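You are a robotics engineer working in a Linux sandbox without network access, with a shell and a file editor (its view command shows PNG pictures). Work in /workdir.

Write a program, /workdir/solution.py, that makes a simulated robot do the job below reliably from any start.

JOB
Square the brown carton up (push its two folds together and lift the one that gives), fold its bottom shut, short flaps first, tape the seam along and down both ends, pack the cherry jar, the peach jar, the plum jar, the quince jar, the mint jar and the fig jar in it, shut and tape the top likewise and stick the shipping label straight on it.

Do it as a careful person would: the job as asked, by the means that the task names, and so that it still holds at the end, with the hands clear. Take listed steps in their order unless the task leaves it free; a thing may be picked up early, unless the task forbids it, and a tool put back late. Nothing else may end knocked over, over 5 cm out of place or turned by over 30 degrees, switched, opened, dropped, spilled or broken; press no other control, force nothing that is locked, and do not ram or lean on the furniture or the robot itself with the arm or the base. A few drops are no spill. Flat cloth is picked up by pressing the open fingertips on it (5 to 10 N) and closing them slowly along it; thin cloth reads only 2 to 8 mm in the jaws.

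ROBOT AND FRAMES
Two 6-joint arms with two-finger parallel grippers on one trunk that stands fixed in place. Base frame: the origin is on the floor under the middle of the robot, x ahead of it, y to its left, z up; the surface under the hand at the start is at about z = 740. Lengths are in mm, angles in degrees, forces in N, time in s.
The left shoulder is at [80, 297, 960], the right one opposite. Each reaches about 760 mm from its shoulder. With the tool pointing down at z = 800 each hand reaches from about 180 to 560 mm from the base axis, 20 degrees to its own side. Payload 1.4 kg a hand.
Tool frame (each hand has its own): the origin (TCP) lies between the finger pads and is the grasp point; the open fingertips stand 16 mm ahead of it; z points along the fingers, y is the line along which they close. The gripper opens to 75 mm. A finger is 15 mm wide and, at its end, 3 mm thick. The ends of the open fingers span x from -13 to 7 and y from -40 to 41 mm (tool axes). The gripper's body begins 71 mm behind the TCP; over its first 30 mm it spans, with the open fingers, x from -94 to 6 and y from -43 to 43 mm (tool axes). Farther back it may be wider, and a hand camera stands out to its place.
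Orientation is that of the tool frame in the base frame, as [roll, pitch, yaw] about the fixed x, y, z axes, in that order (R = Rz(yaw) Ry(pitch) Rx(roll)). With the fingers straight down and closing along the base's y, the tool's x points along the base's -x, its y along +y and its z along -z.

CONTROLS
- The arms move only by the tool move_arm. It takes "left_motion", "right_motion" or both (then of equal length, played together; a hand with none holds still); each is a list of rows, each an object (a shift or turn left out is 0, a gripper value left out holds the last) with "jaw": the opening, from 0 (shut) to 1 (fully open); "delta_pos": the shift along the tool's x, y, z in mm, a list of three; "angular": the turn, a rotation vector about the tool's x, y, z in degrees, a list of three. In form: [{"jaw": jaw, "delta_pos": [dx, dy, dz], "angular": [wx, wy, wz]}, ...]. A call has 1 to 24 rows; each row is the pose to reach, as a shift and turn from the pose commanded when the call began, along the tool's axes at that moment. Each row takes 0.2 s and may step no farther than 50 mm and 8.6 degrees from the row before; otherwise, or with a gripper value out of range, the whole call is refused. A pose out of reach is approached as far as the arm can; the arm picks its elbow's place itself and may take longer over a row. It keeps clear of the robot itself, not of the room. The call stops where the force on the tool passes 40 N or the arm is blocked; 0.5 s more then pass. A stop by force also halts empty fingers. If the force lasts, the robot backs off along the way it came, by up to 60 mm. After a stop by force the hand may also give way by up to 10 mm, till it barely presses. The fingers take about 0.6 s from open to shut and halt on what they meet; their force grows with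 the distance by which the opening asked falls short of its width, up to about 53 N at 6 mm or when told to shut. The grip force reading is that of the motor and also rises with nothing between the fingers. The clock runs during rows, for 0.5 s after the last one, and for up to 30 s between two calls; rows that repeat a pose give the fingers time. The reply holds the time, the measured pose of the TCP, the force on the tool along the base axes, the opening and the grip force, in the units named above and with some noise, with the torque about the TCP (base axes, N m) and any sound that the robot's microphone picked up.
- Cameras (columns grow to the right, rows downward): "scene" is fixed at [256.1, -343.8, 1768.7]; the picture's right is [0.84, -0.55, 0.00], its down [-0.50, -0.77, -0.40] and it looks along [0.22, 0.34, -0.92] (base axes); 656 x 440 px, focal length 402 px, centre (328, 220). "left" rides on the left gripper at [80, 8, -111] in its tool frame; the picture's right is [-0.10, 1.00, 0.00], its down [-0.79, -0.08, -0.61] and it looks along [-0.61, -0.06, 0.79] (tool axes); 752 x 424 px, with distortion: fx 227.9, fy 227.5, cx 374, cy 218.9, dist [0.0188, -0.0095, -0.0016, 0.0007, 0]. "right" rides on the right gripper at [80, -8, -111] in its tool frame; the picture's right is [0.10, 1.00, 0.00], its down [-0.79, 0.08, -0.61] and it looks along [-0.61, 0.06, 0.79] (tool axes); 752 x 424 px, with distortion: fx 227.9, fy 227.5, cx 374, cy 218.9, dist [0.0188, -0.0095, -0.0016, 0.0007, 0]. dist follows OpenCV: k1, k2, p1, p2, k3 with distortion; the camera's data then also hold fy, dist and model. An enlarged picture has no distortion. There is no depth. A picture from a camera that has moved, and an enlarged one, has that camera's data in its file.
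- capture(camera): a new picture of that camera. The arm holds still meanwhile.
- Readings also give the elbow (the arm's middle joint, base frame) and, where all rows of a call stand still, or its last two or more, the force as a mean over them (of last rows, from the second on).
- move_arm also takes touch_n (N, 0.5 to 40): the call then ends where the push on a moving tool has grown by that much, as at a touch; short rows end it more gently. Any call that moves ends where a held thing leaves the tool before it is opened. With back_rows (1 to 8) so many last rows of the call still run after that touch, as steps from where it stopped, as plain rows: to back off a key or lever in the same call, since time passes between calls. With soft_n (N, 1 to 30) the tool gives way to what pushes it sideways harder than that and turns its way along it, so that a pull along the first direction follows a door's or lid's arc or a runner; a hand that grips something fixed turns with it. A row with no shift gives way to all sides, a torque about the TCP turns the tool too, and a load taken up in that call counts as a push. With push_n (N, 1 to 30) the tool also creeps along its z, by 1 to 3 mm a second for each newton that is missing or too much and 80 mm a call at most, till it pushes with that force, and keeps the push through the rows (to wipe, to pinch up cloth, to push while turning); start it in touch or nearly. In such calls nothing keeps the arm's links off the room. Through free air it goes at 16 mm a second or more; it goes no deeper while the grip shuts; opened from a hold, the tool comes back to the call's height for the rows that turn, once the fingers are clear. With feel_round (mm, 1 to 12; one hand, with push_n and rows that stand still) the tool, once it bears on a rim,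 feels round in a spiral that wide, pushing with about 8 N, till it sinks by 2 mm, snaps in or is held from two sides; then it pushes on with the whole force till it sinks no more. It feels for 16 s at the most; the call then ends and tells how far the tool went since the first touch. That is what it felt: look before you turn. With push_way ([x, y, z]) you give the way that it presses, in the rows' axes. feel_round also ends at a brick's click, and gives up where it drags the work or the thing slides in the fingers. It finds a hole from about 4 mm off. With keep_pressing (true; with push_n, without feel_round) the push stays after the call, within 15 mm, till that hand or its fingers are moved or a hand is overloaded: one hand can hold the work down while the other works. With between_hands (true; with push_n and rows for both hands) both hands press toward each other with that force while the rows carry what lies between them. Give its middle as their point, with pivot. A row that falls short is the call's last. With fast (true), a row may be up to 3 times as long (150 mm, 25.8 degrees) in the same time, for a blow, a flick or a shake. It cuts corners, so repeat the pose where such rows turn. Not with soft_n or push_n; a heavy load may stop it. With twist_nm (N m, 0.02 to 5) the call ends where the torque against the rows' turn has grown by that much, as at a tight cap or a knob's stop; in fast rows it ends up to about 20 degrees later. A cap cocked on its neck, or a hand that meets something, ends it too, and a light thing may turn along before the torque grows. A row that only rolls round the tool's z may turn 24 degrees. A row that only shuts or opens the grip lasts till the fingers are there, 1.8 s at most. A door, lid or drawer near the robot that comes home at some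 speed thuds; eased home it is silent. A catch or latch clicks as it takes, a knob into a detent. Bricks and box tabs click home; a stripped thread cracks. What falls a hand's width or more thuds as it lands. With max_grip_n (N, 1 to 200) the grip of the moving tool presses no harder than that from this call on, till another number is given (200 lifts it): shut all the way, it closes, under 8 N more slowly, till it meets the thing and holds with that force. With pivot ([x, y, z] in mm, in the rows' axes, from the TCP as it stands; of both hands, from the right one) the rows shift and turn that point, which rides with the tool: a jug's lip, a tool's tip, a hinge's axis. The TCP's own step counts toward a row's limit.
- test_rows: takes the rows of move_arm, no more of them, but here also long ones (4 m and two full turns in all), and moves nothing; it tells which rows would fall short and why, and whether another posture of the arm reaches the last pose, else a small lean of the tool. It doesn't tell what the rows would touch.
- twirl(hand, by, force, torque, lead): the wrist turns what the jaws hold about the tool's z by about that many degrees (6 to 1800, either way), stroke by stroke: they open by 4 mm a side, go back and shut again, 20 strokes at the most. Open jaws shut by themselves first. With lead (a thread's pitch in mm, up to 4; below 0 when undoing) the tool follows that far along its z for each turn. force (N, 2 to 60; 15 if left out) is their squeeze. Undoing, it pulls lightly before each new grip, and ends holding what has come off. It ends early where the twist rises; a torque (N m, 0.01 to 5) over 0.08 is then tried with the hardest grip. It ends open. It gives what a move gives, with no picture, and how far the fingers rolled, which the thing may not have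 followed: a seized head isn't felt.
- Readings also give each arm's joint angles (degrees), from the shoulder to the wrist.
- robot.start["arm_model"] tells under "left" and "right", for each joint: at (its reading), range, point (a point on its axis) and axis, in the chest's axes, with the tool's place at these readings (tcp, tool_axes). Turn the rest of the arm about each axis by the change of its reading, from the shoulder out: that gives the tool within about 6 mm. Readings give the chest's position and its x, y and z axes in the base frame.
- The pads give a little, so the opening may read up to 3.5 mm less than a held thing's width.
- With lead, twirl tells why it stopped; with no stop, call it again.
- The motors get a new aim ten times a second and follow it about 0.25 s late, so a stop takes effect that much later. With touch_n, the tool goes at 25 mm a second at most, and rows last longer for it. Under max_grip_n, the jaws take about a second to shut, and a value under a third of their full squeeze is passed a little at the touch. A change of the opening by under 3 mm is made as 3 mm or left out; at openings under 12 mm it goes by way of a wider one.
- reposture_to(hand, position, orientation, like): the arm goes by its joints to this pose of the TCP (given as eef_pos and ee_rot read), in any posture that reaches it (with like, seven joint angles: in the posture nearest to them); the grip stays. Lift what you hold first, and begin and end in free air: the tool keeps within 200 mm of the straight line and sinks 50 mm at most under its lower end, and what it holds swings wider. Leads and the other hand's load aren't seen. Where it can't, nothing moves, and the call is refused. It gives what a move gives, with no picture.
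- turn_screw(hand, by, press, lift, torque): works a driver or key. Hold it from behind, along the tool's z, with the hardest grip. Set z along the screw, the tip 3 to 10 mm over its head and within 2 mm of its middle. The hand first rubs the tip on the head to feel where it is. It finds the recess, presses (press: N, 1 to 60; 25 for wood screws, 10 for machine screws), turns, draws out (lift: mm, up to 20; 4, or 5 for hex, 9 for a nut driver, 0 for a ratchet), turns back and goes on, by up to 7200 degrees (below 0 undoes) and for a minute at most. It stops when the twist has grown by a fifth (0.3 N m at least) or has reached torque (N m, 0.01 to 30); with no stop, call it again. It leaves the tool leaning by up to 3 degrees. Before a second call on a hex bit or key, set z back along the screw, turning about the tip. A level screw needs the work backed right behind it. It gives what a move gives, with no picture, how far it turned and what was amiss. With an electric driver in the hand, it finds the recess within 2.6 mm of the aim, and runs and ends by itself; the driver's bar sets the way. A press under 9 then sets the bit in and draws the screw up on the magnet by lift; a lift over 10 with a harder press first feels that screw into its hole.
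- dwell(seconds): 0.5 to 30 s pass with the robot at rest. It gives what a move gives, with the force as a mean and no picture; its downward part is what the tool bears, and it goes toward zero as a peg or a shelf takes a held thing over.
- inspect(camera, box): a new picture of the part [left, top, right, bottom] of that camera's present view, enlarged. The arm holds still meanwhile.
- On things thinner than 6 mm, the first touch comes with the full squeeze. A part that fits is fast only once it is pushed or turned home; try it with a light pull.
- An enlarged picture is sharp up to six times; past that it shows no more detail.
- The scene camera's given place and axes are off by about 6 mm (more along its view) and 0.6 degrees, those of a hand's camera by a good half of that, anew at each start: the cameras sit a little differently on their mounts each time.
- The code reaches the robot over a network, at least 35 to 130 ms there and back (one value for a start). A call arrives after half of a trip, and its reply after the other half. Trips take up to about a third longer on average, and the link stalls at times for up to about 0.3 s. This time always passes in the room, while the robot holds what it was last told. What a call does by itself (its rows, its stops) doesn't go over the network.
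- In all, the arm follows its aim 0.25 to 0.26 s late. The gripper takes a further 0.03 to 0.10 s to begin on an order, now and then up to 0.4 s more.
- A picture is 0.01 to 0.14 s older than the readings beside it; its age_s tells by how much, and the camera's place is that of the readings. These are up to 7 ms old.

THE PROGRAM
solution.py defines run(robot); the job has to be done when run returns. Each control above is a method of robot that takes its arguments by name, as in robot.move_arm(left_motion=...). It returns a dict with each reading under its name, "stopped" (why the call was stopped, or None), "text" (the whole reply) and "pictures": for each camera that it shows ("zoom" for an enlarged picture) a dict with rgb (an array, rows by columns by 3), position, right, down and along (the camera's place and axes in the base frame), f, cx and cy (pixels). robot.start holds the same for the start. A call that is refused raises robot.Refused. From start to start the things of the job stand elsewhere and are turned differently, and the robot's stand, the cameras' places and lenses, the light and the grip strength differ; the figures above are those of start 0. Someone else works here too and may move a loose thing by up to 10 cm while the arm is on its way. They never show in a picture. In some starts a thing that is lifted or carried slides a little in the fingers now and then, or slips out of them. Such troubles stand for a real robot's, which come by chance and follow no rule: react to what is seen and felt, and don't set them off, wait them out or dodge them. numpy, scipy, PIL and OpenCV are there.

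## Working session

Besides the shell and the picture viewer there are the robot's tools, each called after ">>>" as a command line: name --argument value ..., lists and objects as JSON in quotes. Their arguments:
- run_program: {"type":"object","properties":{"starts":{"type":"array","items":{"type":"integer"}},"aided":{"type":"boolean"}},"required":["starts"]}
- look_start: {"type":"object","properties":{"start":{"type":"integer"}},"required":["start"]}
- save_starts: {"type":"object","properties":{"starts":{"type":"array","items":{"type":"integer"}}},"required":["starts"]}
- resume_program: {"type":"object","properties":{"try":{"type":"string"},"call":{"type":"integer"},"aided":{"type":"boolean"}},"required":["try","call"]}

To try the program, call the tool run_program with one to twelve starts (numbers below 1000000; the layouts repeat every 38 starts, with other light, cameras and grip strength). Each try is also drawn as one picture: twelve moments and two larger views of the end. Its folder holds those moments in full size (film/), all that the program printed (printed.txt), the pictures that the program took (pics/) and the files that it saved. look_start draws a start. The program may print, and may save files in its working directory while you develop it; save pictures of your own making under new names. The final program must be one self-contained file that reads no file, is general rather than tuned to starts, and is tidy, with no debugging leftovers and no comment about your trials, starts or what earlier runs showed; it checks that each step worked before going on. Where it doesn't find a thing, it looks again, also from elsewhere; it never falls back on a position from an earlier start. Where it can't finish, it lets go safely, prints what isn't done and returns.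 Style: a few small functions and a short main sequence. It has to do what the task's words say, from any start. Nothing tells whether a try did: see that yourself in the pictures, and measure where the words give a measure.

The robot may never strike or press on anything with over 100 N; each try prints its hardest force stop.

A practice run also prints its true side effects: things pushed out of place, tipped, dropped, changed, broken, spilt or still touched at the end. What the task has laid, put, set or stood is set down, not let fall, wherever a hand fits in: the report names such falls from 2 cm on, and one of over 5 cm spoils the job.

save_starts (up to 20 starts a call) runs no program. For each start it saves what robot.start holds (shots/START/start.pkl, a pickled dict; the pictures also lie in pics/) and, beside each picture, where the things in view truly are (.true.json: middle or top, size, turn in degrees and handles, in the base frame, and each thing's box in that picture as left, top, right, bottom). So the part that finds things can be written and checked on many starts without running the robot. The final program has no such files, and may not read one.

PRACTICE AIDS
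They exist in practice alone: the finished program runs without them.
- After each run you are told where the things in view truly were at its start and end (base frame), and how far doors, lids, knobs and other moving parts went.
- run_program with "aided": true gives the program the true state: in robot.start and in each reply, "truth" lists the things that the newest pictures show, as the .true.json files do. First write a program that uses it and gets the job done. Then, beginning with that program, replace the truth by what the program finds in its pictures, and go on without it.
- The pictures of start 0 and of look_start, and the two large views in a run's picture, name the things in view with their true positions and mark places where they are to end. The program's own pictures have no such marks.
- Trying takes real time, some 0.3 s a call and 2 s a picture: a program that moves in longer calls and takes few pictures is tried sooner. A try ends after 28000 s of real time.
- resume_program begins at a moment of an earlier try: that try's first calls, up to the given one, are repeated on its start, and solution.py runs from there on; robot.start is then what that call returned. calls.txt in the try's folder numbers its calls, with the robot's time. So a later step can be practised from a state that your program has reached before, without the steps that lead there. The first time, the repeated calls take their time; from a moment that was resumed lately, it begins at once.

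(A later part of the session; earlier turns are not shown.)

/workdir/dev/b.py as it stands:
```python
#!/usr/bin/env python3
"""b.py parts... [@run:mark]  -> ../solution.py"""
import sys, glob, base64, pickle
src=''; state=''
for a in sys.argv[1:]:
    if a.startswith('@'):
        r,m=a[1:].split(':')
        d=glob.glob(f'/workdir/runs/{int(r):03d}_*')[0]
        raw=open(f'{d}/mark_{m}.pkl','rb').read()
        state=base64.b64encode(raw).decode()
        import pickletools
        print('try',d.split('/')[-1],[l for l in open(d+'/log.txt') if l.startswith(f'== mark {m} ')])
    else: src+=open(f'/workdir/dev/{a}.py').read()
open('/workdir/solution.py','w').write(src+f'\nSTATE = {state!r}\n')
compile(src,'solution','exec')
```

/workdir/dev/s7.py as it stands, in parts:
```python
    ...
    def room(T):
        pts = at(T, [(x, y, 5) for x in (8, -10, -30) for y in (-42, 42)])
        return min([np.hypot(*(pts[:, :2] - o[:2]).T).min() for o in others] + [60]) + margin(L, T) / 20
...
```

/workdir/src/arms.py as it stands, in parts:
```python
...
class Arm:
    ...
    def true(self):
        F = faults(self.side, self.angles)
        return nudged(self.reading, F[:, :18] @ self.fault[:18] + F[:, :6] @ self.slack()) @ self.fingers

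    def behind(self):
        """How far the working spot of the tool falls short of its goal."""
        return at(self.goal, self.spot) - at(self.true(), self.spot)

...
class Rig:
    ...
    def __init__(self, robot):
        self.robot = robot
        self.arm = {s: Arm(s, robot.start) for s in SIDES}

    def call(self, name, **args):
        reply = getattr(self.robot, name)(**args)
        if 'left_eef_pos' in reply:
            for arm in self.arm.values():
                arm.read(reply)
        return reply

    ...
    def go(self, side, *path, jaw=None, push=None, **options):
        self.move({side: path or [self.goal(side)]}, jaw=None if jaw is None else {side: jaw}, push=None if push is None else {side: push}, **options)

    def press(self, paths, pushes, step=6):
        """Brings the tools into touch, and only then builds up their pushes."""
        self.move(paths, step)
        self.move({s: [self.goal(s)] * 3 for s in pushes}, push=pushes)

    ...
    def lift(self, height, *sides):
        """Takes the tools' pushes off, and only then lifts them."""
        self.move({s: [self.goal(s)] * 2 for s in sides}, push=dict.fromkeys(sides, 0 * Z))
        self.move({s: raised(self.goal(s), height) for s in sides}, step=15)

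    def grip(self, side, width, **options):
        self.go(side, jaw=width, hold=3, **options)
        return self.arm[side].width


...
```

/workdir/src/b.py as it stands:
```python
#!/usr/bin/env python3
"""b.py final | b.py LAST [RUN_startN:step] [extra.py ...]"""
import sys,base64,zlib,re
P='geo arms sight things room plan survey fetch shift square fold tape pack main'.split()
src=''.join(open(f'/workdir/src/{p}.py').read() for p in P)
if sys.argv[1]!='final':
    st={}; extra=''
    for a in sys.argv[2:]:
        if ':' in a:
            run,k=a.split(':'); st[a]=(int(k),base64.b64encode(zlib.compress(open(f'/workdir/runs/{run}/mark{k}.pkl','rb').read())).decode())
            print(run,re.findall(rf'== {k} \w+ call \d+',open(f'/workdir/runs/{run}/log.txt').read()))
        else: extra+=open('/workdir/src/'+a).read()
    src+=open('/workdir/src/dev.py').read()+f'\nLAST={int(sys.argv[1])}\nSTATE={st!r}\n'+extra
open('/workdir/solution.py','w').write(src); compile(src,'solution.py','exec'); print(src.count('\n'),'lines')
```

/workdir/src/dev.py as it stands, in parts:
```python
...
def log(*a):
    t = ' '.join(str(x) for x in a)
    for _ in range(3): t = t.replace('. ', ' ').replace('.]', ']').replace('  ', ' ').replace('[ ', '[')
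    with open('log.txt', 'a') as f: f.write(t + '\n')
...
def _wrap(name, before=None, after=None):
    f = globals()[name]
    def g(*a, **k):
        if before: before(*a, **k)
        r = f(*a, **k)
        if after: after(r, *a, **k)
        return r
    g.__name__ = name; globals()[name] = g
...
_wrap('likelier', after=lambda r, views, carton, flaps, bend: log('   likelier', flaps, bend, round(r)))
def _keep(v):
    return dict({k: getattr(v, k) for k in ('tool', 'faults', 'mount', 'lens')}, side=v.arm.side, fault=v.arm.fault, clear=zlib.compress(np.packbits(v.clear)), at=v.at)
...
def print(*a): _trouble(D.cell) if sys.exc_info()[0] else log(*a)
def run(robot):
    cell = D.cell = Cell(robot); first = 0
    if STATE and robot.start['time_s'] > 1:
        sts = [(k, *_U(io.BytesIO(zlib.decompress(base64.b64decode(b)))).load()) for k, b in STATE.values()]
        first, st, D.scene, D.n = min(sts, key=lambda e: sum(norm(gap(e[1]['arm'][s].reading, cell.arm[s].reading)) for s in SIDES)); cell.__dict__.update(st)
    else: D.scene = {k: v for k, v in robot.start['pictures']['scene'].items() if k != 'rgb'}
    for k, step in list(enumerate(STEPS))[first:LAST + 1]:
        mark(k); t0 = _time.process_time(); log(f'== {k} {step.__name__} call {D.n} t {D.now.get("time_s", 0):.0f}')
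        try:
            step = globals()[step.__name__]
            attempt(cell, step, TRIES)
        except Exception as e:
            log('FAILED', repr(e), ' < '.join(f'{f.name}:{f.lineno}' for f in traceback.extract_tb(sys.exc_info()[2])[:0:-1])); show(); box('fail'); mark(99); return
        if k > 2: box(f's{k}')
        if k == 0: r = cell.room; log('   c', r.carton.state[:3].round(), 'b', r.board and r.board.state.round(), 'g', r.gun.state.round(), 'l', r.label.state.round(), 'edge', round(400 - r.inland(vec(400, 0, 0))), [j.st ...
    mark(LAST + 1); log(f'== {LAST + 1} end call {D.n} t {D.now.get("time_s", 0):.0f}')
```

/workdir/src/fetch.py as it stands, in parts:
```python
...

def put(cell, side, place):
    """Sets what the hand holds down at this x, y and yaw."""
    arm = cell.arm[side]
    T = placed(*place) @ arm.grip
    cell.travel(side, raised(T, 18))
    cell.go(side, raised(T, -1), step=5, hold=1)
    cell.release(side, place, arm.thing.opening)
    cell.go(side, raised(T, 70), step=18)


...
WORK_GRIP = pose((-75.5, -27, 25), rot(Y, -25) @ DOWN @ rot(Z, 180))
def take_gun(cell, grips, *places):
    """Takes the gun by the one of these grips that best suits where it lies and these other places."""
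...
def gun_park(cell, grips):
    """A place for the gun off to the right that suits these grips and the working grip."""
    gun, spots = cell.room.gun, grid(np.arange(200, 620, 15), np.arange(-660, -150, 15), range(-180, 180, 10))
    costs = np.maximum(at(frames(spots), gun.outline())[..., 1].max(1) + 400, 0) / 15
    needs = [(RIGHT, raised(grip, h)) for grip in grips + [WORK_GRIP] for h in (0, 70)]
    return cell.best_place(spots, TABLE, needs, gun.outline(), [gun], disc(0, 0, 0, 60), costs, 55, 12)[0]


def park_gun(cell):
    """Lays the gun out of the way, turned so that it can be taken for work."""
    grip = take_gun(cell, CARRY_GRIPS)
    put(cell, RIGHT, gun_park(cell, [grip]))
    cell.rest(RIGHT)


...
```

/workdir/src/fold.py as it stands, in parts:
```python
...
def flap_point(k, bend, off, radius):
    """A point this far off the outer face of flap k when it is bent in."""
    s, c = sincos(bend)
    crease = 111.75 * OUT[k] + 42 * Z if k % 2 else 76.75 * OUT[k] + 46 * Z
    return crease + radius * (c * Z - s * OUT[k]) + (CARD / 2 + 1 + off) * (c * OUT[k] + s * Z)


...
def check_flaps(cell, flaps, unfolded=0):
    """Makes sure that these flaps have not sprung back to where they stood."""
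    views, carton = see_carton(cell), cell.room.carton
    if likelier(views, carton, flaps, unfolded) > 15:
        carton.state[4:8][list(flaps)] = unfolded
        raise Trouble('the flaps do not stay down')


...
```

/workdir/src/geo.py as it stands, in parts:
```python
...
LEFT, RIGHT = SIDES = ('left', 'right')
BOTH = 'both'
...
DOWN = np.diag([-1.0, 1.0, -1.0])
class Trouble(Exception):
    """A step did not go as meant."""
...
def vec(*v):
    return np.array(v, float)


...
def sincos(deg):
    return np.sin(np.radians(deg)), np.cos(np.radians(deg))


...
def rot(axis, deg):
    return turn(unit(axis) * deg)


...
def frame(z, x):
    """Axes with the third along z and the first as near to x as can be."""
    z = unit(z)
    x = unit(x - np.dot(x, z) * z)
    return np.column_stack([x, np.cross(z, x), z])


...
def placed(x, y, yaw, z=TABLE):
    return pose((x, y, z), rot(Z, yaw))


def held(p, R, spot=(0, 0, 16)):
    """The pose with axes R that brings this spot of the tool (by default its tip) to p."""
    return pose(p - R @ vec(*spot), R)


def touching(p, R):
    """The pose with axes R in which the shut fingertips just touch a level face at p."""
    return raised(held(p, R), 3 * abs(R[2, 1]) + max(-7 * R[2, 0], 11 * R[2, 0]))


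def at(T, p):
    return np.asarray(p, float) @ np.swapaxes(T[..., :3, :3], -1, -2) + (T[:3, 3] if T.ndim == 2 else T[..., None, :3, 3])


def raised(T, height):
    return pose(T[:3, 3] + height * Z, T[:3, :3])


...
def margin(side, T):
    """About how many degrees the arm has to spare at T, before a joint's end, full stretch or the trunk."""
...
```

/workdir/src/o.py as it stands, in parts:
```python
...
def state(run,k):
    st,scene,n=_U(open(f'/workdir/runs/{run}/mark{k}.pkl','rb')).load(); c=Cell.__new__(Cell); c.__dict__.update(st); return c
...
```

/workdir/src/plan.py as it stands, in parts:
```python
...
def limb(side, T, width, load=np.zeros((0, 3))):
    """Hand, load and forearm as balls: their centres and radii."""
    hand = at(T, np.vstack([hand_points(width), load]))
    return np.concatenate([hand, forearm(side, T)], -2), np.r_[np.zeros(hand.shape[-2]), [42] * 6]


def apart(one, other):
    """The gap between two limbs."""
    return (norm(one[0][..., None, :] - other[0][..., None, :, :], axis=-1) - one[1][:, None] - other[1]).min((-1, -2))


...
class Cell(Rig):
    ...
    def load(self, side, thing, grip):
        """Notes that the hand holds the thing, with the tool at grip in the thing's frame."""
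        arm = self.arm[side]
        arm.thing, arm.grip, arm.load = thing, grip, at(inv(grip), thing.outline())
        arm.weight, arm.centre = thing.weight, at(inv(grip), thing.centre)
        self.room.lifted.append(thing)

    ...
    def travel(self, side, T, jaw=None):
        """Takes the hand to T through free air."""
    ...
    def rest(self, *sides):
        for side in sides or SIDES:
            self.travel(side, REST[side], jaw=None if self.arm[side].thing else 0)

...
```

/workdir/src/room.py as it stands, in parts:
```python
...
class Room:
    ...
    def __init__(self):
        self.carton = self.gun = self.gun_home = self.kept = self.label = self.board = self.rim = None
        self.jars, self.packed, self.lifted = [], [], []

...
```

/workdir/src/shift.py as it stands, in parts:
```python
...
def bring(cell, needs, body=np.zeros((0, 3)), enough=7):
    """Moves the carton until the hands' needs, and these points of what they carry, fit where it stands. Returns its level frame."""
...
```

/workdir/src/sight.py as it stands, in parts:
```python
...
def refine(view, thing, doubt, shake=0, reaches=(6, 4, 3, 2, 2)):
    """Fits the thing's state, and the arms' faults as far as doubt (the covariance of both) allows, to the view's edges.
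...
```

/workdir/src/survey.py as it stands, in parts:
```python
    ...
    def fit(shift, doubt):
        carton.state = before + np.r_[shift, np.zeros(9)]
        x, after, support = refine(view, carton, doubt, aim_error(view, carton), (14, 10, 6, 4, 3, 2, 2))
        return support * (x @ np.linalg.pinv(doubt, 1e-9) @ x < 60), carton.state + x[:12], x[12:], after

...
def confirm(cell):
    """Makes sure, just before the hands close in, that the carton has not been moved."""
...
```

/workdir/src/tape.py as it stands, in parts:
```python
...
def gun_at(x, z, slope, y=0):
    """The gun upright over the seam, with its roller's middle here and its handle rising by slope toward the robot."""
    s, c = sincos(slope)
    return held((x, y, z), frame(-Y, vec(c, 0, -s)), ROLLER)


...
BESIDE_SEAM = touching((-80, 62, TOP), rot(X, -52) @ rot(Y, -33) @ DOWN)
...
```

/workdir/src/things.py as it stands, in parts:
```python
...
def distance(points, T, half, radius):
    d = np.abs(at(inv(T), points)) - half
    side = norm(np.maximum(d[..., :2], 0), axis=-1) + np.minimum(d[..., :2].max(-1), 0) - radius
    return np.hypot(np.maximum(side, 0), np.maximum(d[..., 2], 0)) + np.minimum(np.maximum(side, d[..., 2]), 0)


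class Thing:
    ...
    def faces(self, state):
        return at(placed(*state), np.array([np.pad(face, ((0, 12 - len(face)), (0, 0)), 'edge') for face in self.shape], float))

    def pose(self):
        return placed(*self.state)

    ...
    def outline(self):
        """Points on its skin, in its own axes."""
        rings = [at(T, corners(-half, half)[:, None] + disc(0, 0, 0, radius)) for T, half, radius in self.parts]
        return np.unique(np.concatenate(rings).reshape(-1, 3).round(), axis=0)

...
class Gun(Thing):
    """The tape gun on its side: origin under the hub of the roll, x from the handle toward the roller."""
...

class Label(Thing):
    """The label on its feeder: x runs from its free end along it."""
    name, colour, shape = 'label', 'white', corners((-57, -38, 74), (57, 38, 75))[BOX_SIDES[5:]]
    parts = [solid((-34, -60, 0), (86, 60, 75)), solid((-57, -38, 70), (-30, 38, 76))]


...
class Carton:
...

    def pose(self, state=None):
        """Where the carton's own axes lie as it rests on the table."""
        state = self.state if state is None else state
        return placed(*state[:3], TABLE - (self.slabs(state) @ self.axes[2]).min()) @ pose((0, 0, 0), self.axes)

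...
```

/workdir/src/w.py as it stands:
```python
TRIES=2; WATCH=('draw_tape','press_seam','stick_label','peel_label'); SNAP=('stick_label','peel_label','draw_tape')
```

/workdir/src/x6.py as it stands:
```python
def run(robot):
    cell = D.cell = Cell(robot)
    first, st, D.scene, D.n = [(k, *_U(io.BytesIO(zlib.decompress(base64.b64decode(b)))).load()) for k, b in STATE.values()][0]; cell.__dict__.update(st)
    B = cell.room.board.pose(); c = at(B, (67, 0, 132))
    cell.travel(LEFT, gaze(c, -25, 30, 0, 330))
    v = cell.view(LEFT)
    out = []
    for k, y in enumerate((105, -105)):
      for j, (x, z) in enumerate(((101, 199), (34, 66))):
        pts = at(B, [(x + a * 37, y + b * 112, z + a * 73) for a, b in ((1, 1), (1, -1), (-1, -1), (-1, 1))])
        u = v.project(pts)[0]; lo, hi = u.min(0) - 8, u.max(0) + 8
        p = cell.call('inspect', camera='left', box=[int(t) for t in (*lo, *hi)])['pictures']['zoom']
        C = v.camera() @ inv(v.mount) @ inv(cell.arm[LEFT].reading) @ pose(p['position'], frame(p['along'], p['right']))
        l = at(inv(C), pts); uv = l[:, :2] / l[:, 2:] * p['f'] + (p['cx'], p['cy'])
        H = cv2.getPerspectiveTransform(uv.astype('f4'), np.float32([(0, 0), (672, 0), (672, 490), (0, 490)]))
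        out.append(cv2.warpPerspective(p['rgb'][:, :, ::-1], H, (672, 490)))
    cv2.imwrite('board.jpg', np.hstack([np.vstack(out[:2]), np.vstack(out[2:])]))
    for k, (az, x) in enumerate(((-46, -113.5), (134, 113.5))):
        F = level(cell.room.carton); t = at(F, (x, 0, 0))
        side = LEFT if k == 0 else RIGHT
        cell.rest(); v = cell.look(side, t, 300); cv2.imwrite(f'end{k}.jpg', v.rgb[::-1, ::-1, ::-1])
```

>>> resume_program --try "073_start9" --call 565 --aided true

```text
start 9: the program crashed; ended at 1126 s after 4 calls; force stops 0; side effects: none; picture: runs/075_start9/film.png
truly, at the start (base frame, mm): brown carton middle [508.0, 115.0, 742.0], turned -87.0 degrees; cherry jar middle [434.0, 298.0, 770.0], turned 159.0 degrees; brown carton inside top [468.0, 113.0, 818.0], turned -87.0 degrees; peach jar middle [330.0, 244.0, 770.0], turned -130.0 degrees; plum jar middle [525.0, 525.0, 770.0], turned -178.0 degrees; quince jar middle [695.0, 195.0, 770.0], turned 15.0 degrees; mint jar middle [350.0, 395.0, 770.0], turned -92.0 degrees; fig jar middle [594.0, 511.0, 770.0], turned -88.0 degrees; shipping label middle [552.0, -402.0, 815.0], turned -97.0 degrees; brown carton back bottom flap middle [433.0, -39.0, 751.0], turned to 0.0 degrees (shut 90.0, open 0.0); brown carton right bottom flap middle [439.0, -74.0, 744.0], turned to -0.0 degrees (shut 90.0, open 0.0); brown carton front bottom flap middle [424.0, 110.0, 742.0], turned to 0.0 degrees (shut 90.0, open 0.0); brown carton left bottom flap middle [426.0, 146.0, 748.0], turned to 0.0 degrees (shut 90.0, open 0.0); brown carton back wall middle [516.0, -35.0, 751.0], turned to 178.0 degrees (shut 90.0, open 0.0); brown carton left wall middle [506.0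, 150.0, 748.0], turned to 2.0 degrees (shut 90.0, open 0.0); brown carton back top flap middle [600.0, -30.0, 751.0], turned to 0.0 degrees (shut 90.0, open 0.0)
truly, at the end (base frame, mm): brown carton middle [486.0, 27.0, 787.0], turned -46.0 degrees; shipping label middle [552.0, -402.0, 815.0], turned -97.0 degrees; brown carton front top flap middle [464.0, 6.0, 857.0], turned to 51.9 degrees (shut 90.0, open 0.0); leaflet middle [841.0, 12.0, 873.0], turned -91.0 degrees; brown carton right top flap middle [481.0, -80.0, 831.0], turned to 87.2 degrees (shut 90.0, open 0.0); brown carton left top flap middle [379.0, 27.0, 831.0], turned to 87.2 degrees (shut 90.0, open 0.0); brown carton back top flap middle [397.0, -59.0, 856.0], turned to 52.2 degrees (shut 90.0, open 0.0); brown carton right wall middle [507.0, -107.0, 787.0], turned to 89.8 degrees (shut 90.0, open 0.0); brown carton back wall middle [375.0, -80.0, 787.0], turned to 90.2 degrees (shut 90.0, open 0.0); brown carton left wall middle [353.0, 54.0, 787.0], turned to 89.8 degrees (shut 90.0, open 0.0)
truly, parts that move: brown carton back bottom flap turns from 90 (shut) to 0 (open) degrees: 0 at the start, 0 to 0 on the way, 0 at the end; brown carton right bottom flap turns from 90 (shut) to 0 (open) degrees: -0 at the start, -0 to 89.7 on the way, 89.7 at the end; brown carton front bottom flap turns from 90 (shut) to 0 (open) degrees: 0 at the start, 0 to 0 on the way, 0 at the end; brown carton left bottom flap turns from 90 (shut) to 0 (open) degrees: 0 at the start, 0 to 0 on the way, 0 at the end; brown carton back wall turns from 90 (shut) to 0 (open) degrees: 178 at the start, 90.2 to 178 on the way, 90.2 at the end; brown carton left wall turns from 90 (shut) to 0 (open) degrees: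 2 at the start, 2 to 89.8 on the way, 89.8 at the end; brown carton back top flap turns from 90 (shut) to 0 (open) degrees: 0 at the start, 0 to 52.2 on the way, 52.2 at the end; brown carton left top flap turns from 90 (shut) to 0 (open) degrees: 87.2 at the start, 87.2 to 87.2 on the way, 87.2 at the end
Traceback (most recent call last):
  File "solution.py", line 1894, in run
    p = cell.call('inspect', camera='left', box=[int(t) for t in (*lo, *hi)])['pictures']['zoom']
        ~~~~~~~~~^^^^^^^^^^^^^^^^^^^^^^^^^^^^^^^^^^^^^^^^^^^^^^^^^^^^^^^^^^^^
  File "solution.py", line 1779, in _c
    r = _call(self, name, **a)
  File "solution.py", line 260, in call
    reply = getattr(self.robot, name)(**args)
Refused: -88 is not a number from 0 to 424
```

View /workdir/runs/075_start9/board.jpg

```text
The path /workdir/runs/075_start9/board.jpg does not exist. Please provide a valid path.
```

```bash
cd /workdir/src; sed -i 's/gaze(c, -25, 30, 0, 330)/gaze(c - 40 * Z + 110 * Z, -25, 35, 0, 360)/; s/lo, hi = u.min(0) - 8, u.max(0) + 8/lo, hi = np.clip([u.min(0) - 8, u.max(0) + 8], 0, (751, 423))/' x6.py; sed -i '/for k, (az, x)/,$d' x6.py; ./b.py 11 073_start9:11 x6.py
```

```text
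073_start9 ['== 11 tape_seam call 565']
1899 lines
```

>>> resume_program --try "073_start9" --call 565

```text
start 9: the program crashed; ended at 1128 s after 3 calls; force stops 2, the hardest at 40 N; side effects: none; picture: runs/076_start9/film.png
truly, at the start (base frame, mm): brown carton middle [508.0, 115.0, 742.0], turned -87.0 degrees; cherry jar middle [434.0, 298.0, 770.0], turned 159.0 degrees; brown carton inside top [468.0, 113.0, 818.0], turned -87.0 degrees; peach jar middle [330.0, 244.0, 770.0], turned -130.0 degrees; plum jar middle [525.0, 525.0, 770.0], turned -178.0 degrees; quince jar middle [695.0, 195.0, 770.0], turned 15.0 degrees; mint jar middle [350.0, 395.0, 770.0], turned -92.0 degrees; fig jar middle [594.0, 511.0, 770.0], turned -88.0 degrees; shipping label middle [552.0, -402.0, 815.0], turned -97.0 degrees; brown carton back bottom flap middle [433.0, -39.0, 751.0], turned to 0.0 degrees (shut 90.0, open 0.0); brown carton right bottom flap middle [439.0, -74.0, 744.0], turned to -0.0 degrees (shut 90.0, open 0.0); brown carton front bottom flap middle [424.0, 110.0, 742.0], turned to 0.0 degrees (shut 90.0, open 0.0); brown carton left bottom flap middle [426.0, 146.0, 748.0], turned to 0.0 degrees (shut 90.0, open 0.0); brown carton back wall middle [516.0, -35.0, 751.0], turned to 178.0 degrees (shut 90.0, open 0.0); brown carton left wall middle [506.0, 150.0, 748.0], turned to 2.0 degrees (shut 90.0, open 0.0); brown carton back top flap middle [600.0, -30.0, 751.0], turned to 0.0 degrees (shut 90.0, open 0.0)
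truly, at the end (base frame, mm): brown carton middle [486.0, 27.0, 787.0], turned -46.0 degrees; quince jar middle [401.0, -56.0, 774.0], turned 143.0 degrees; fig jar middle [453.0, -109.0, 778.0], turned -25.0 degrees; shipping label middle [552.0, -402.0, 815.0], turned -97.0 degrees; brown carton back top flap middle [397.0, -59.0, 856.0], turned to 52.2 degrees (shut 90.0, open 0.0); brown carton back wall middle [375.0, -80.0, 787.0], turned to 90.2 degrees (shut 90.0, open 0.0); brown carton right top flap middle [481.0, -80.0, 831.0], turned to 87.2 degrees (shut 90.0, open 0.0); brown carton left top flap middle [379.0, 27.0, 831.0], turned to 87.2 degrees (shut 90.0, open 0.0); brown carton front top flap middle [464.0, 6.0, 857.0], turned to 51.9 degrees (shut 90.0, open 0.0); brown carton right wall middle [507.0, -107.0, 787.0], turned to 89.8 degrees (shut 90.0, open 0.0); brown carton left wall middle [353.0, 54.0, 787.0], turned to 89.8 degrees (shut 90.0, open 0.0); brown carton right bottom flap middle [481.0, -80.0, 745.0], turned to 89.7 degrees (shut 90.0, open 0.0)
truly, parts that move: brown carton back bottom flap turns from 90 (shut) to 0 (open) degrees: 0 at the start, 0 to 0 on the way, 0 at the end; brown carton right bottom flap turns from 90 (shut) to 0 (open) degrees: -0 at the start, -0 to 89.7 on the way, 89.7 at the end; brown carton front bottom flap turns from 90 (shut) to 0 (open) degrees: 0 at the start, 0 to 0 on the way, 0 at the end; brown carton left bottom flap turns from 90 (shut) to 0 (open) degrees: 0 at the start, 0 to 0 on the way, 0 at the end; brown carton back wall turns from 90 (shut) to 0 (open) degrees: 178 at the start, 90.2 to 178 on the way, 90.2 at the end; brown carton left wall turns from 90 (shut) to 0 (open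) degrees: 2 at the start, 2 to 89.8 on the way, 89.8 at the end; brown carton back top flap turns from 90 (shut) to 0 (open) degrees: 0 at the start, 0 to 52.2 on the way, 52.2 at the end; brown carton left top flap turns from 90 (shut) to 0 (open) degrees: 87.2 at the start, 87.2 to 87.2 on the way, 87.2 at the end
Traceback (most recent call last):
  File "solution.py", line 1887, in run
    cell.travel(LEFT, gaze(c - 40 * Z + 110 * Z, -25, 35, 0, 360))
    ~~~~~~~~~~~^^^^^^^^^^^^^^^^^^^^^^^^^^^^^^^^^^^^^^^^^^^^^^^^^^^
  File "solution.py", line 909, in travel
    self.go(side, *path, jaw=jaw, push=(0, 0, 0), step=45)
    ~~~~~~~^^^^^^^^^^^^^^^^^^^^^^^^^^^^^^^^^^^^^^^^^^^^^^^
  File "solution.py", line 324, in go
    self.move({side: path or [self.goal(side)]}, jaw=None if jaw is None else {side: jaw}, push=None if push is None else {side: push}, **options)
    ~~~~~~~~~^^^^^^^^^^^^^^^^^^^^^^^^^^^^^^^^^^^^^^^^^^^^^^^^^^^^^^^^^^^^^^^^^^^^^^^^^^^^^^^^^^^^^^^^^^^^^^^^^^^^^^^^^^^^^^^^^^^^^^^^^^^^^^^^^^^^^
  File "solution.py", line 312, in move
    self.check(reply)
    ~~~~~~~~~~^^^^^^^
  File "solution.py", line 321, in check
    raise Trouble(reply['stopped'] or 'a pose was out of reach')
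<run_path>.Trouble: stopped in row 24 (left hand): the force on the tool passed its limit at 40 N (the readings are from after the stop); the commanded pose is now the measured one
```

View /workdir/runs/076_start9/board.jpg

```text
The path /workdir/runs/076_start9/board.jpg does not exist. Please provide a valid path.
```

```bash
cd /workdir/src; ./e <<'E'
sub('plan.py',"""            return
        exits""","""            return
        if margin(side, T) < -2:
            raise Trouble(f'the {side} hand cannot reach its work')
        exits""")
E
sed -i '/cell.travel(LEFT, gaze/d' x6.py; ./b.py 11 073_start9:11 x6.py
```

```text
073_start9 ['== 11 tape_seam call 565']
1900 lines
```

>>> resume_program --try "073_start9" --call 565 --aided true

```text
start 9: the program ran to its end; ended at 1121 s after 5 calls; force stops 0; side effects: none; picture: runs/077_start9/film.png
truly, at the start (base frame, mm): brown carton middle [508.0, 115.0, 742.0], turned -87.0 degrees; cherry jar middle [434.0, 298.0, 770.0], turned 159.0 degrees; brown carton inside top [468.0, 113.0, 818.0], turned -87.0 degrees; peach jar middle [330.0, 244.0, 770.0], turned -130.0 degrees; plum jar middle [525.0, 525.0, 770.0], turned -178.0 degrees; quince jar middle [695.0, 195.0, 770.0], turned 15.0 degrees; mint jar middle [350.0, 395.0, 770.0], turned -92.0 degrees; fig jar middle [594.0, 511.0, 770.0], turned -88.0 degrees; shipping label middle [552.0, -402.0, 815.0], turned -97.0 degrees; brown carton back bottom flap middle [433.0, -39.0, 751.0], turned to 0.0 degrees (shut 90.0, open 0.0); brown carton right bottom flap middle [439.0, -74.0, 744.0], turned to -0.0 degrees (shut 90.0, open 0.0); brown carton front bottom flap middle [424.0, 110.0, 742.0], turned to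 0.0 degrees (shut 90.0, open 0.0); brown carton left bottom flap middle [426.0, 146.0, 748.0], turned to 0.0 degrees (shut 90.0, open 0.0); brown carton back wall middle [516.0, -35.0, 751.0], turned to 178.0 degrees (shut 90.0, open 0.0); brown carton left wall middle [506.0, 150.0, 748.0], turned to 2.0 degrees (shut 90.0, open 0.0); brown carton back top flap middle [600.0, -30.0, 751.0], turned to 0.0 degrees (shut 90.0, open 0.0)
truly, at the end (base frame, mm): brown carton middle [486.0, 27.0, 787.0], turned -46.0 degrees; quince jar middle [401.0, -56.0, 774.0], turned 143.0 degrees; fig jar middle [453.0, -109.0, 778.0], turned -25.0 degrees; shipping label middle [552.0, -402.0, 815.0], turned -97.0 degrees; brown carton back top flap middle [397.0, -59.0, 856.0], turned to 52.2 degrees (shut 90.0, open 0.0); brown carton left top flap middle [379.0, 27.0, 831.0], turned to 87.2 degrees (shut 90.0, open 0.0); brown carton back wall middle [375.0, -80.0, 787.0], turned to 90.2 degrees (shut 90.0, open 0.0); brown carton left wall middle [353.0, 54.0, 787.0], turned to 89.8 degrees (shut 90.0, open 0.0); brown carton right top flap middle [481.0, -80.0, 831.0], turned to 87.2 degrees (shut 90.0, open 0.0); brown carton front top flap middle [464.0, 6.0, 857.0], turned to 51.9 degrees (shut 90.0, open 0.0); brown carton right wall middle [507.0, -107.0, 787.0], turned to 89.8 degrees (shut 90.0, open 0.0)
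truly, parts that move: brown carton back bottom flap turns from 90 (shut) to 0 (open) degrees: 0 at the start, 0 to 0 on the way, 0 at the end; brown carton right bottom flap turns from 90 (shut) to 0 (open) degrees: -0 at the start, -0 to 89.7 on the way, 89.7 at the end; brown carton front bottom flap turns from 90 (shut) to 0 (open) degrees: 0 at the start, 0 to 0 on the way, 0 at the end; brown carton left bottom flap turns from 90 (shut) to 0 (open) degrees: 0 at the start, 0 to 0 on the way, 0 at the end; brown carton back wall turns from 90 (shut) to 0 (open) degrees: 178 at the start, 90.2 to 178 on the way, 90.2 at the end; brown carton left wall turns from 90 (shut) to 0 (open) degrees: 2 at the start, 2 to 89.8 on the way, 89.8 at the end; brown carton back top flap turns from 90 (shut) to 0 (open) degrees: 0 at the start, 0 to 52.2 on the way, 52.2 at the end; brown carton left top flap turns from 90 (shut) to 0 (open) degrees: 87.2 at the start, 87.2 to 87.2 on the way, 87.2 at the end
```

View /workdir/runs/077_start9/board.jpg

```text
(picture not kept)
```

```bash
cd /workdir/src
cat > t.py <<'E'
from o import *
way=[(-105,63,75),(-113,63,55),(-128,63,48),(-136,30,42),(-128.5,-10,42),(-142,0,46),(-145,35,58),(-140,70,75),(-100,100,82),(-40,130,82,-50)]
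for x,y,a,z in ((435,0,-45,787.2),(420,0,-45,787.2),(430,-22,-46,787.2),(450,-20,-37.5,861.3),(420,-40,-45,861.3)):
    F=placed(x,y,a,z); l=limb(LEFT,F@BESIDE_SEAM,0); Gs=np.array([F@gun_at(*s) for s in way])
    print(np.round(apart(l,limb(RIGHT,Gs@WORK_GRIP,22))).astype(int),[round(min((distance(l[0],G@T2,h,r)-l[1]).min() for T2,h,r in Gun.parts)) for G in Gs],np.round(margin(RIGHT,Gs@WORK_GRIP)).astype(int))
E
python3 t.py
```

```text
[103  69  60  78  66  75  73  81 122 201] [28, 29, 35, 31, 45, 46, 34, 33, 42, 103] [36 24 17 12  7 12 18 28 42 44]
[104  75  65  86  66  75  76  82 122 201] [28, 29, 35, 31, 45, 46, 34, 33, 42, 103] [31 19 12  7  7  7 13 23 37 39]
[109  73  67  82  66  75  78  87 126 205] [28, 29, 35, 31, 45, 46, 34, 33, 42, 103] [35 22 15 10  7 11 16 27 40 42]
[121  83  77  81  66  75  81 106 137 213] [28, 29, 35, 31, 45, 46, 34, 33, 42, 103] [43 35 33 20 17 16 27 41 41 40]
[116  68  57  66  66  75  66  97 132 212] [28, 29, 34, 31, 45, 46, 34, 33, 42, 103] [38 35 33 20  9 11 27 41 44 44]
```

```bash
cd /workdir/src; cat > tape.py <<'E'


# ---------------------------------------------------------------- taping

ROLLER, TOP = vec(104.5, -60, 29), 47.7


def gun_at(x, z, slope, y=0):
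    """The gun upright over the seam, with its roller's middle here and its handle rising by slope toward the robot."""
    s, c = sincos(slope)
    return held((x, y, z), frame(-Y, vec(c, 0, -s)), ROLLER)


def astride(bend):
    """The open fingers on both long flaps at this bend: pose and opening."""
    point = flap_point(2, bend, 0, 53)
    return held((-47, 0, point[2]), rot(Y, -20) @ DOWN, (-3, 0, 16)), 2 * point[1]


BESIDE_SEAM = touching((-80, 62, TOP), rot(X, -52) @ rot(Y, -33) @ DOWN)
TAPE_WAY = [gun_at(*stop) for stop in ((148, 90, 85), (145, -10, 85), (127, 72, 83), (-105, 63, 75), (-113, 63, 55), (-128, 63, 48), (-136, 30, 42), (-128.5, -10, 42))]
TAPE_NEEDS = [(RIGHT, G @ WORK_GRIP) for G in TAPE_WAY] + [(BOTH, (BESIDE_SEAM, G @ WORK_GRIP)) for G in TAPE_WAY[4:6]]
TAPE_NEEDS += [(LEFT, T) for T in (astride(90)[0], raised(astride(50)[0], 30), BESIDE_SEAM, raised(BESIDE_SEAM, 30))]
TAPE_BODY = np.vstack([at(G, Gun().outline()) for G in TAPE_WAY[:3]])


def press_seam(cell, F):
    first = min(cell.room.carton.state[[4, 6]].min(), 60)
    T, opening = astride(first)
    cell.travel(LEFT, raised(F @ T, 30), jaw=opening)
    confirm(cell)
    for bend in np.linspace(first, 90, 4):
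        T, opening = astride(bend)
        cell.go(LEFT, F @ T, jaw=opening, push=-0.5 * max(bend - 45, 0) * Z, step=6)


def roll(cell, F, *stops, push=(0, 0), step=6):
    """Takes the roller through these stops. Returns whether tape was heard to come off the roll."""
    cell.heard = ''
    cell.go(RIGHT, *[F @ gun_at(*stop) @ cell.arm[RIGHT].grip for stop in stops], push=F[:3, :3] @ (push[0], 0, push[1]), step=step)
    return 'rip' in cell.heard


def tape_end(cell, F, x, slope, first, last):
    """Rolls on the end wall at x from one height to another, and again harder if no tape comes."""
    way = -np.sign(x)
    for force in (7, 10):
        roll(cell, F, (x - 10 * way, first, slope))
        roll(cell, F, (x, first, slope), step=4)
        roll(cell, F, *[(x, first, slope)] * 2, push=(force * way, 0))
        if roll(cell, F, (x, last, slope), push=(force * way, 0)):
            return roll(cell, F, (x, last, slope), (x - 8 * way, last, slope))
        roll(cell, F, (x - 10 * way, last, slope))
    raise Trouble('the tape does not stick to the end')


def draw_tape(cell, F):
    """Rolls up the far end, along the seam and down the near end; the left hand makes way once the roller holds the flaps."""
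    roll(cell, F, (148, 90, 85), (145, 0, 85), step=25)
    tape_end(cell, F, 128, 85, -10, 34)
    roll(cell, F, (134, 72, 83), (104, 70, 83), (98, 64, 83))
    roll(cell, F, (96, 63, 83), (96, 63, 83), push=(0, -9))
    cell.lift(25, LEFT)
    cell.go(LEFT, raised(F @ BESIDE_SEAM, 30), jaw=0)
    cell.press({LEFT: F @ BESIDE_SEAM}, {LEFT: -20 * Z})
    if not roll(cell, F, (-102, 63, 75), push=(0, -8), step=10):
        raise Trouble('the tape does not stick to the seam')
    roll(cell, F, (-110, 64, 55), (-128, 65, 48), (-138, 50, 42), step=8)
    tape_end(cell, F, -128, 42, 32, -10)
    roll(cell, F, (-145, 35, 58), (-140, 70, 75), (-100, 100, 82), (-40, 130, 82, -50), step=12)
    cell.room.carton.state[4:8] = 90


def tape_seam(cell):
    F = bring(cell, TAPE_NEEDS, TAPE_BODY, 1)
    take_gun(cell, [WORK_GRIP])
    cell.travel(RIGHT, F @ gun_at(140, 130, 80, -110) @ cell.arm[RIGHT].grip)
    press_seam(cell, F)
    check_gun(cell)
    cell.arm[RIGHT].spot = at(inv(cell.arm[RIGHT].grip), ROLLER)
    draw_tape(cell, F)
    cell.lift(40, LEFT)
    cell.rest(LEFT)
    put(cell, RIGHT, cell.room.gun_park)
    check_flaps(cell, (0, 2), 52)
E
./e <<'E'
sub('arms.py',"self.robot = robot\n","self.robot, self.heard = robot, ''\n")
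sub('arms.py',"""        if 'left_eef_pos' in reply:""","""        self.heard += reply['text'].partition('heard:')[2].partition('\\n')[0]
        if 'left_eef_pos' in reply:""")
sub('things.py',"class Label(Thing):",'''class HeldGun(Gun):
    """The gun in the jaws. Its state is how far it has slid along its x and z, and turned about the jaws."""

    def __init__(self, tool, grip):
        super().__init__()
        self.tool, self.grip = tool, grip

    def pose(self, state=None):
        x, z, pitch = self.state if state is None else state
        return self.tool @ inv(self.grip) @ held(self.grip[:3, 3] + (x, 0, z), rot(Y, pitch), self.grip[:3, 3])


class Label(Thing):''')
sub('things.py',"return at(placed(*state), np.array(","return at(self.pose(state), np.array(")
sub('things.py',"""    def pose(self):
        return placed(*self.state)""","""    def pose(self, state=None):
        return placed(*self.state if state is None else state)""")
sub('fetch.py',"def put(cell, side, place):",'''def check_gun(cell):
    """Finds out how the gun has shifted in the fingers."""
    arm, view = cell.arm[RIGHT], cell.view(RIGHT)
    gun = HeldGun(arm.true(), arm.grip)
    change, _, support = refine(view, gun, np.diag(np.r_[5, 2, 4, np.zeros(48)] ** 2), reaches=(30, 20, 14, 10, 6, 4, 3, 2))
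    cell.fit = change[:3], support
    if support > 0.6:
        cell.room.lifted.remove(arm.thing)
        cell.load(RIGHT, arm.thing, inv(gun.pose(change[:3])) @ gun.tool)


def put(cell, side, place):''')
sub('fetch.py',"""    T = placed(*place) @ arm.grip
    cell.travel(side, raised(T, 18))
""","""    cell.travel(side, raised(placed(*place) @ arm.grip, 22))
    if arm.thing is cell.room.gun:
        check_gun(cell)
    T = placed(*place) @ arm.grip
    cell.go(side, raised(T, 12), step=10)
""")
sub('fetch.py',"    put(cell, RIGHT, gun_park(cell, [grip]))","    cell.room.gun_park = gun_park(cell, [grip])\n    put(cell, RIGHT, cell.room.gun_park)")
sub('room.py',"self.gun_home = self.kept","self.gun_home = self.gun_park = self.kept")
sub('dev.py',"def _keep(v):","_wrap('check_gun', after=lambda r, cell: log('   gun in hand', cell.fit[0].round(1), round(cell.fit[1], 2)))\ndef _keep(v):")
sub('dev.py',"cell.__dict__.update(st)\n","cell.__dict__.update(st); cell.room.__dict__.setdefault('gun_park', cell.room.gun.state)\n")
E
cat > x4.py <<'E'

_roll = roll
def roll(cell, F, *stops, push=(0, 0), step=6):
    r = _roll(cell, F, *stops, push=push, step=step)
    a=cell.arm[RIGHT]; G=inv(F)@a.true()@inv(a.grip)
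    if any(push): log('  ',D.n,stops[-1],push,'roller',at(G,ROLLER).round(),'P',(F[:3,:3].T@a.force()).round(),cell.heard, 'left', cell.arm[LEFT].behind().round())
    return r
E
echo "TRIES=3" > w.py; ./b.py 13 x4.py w.py
```

```text
1933 lines
```

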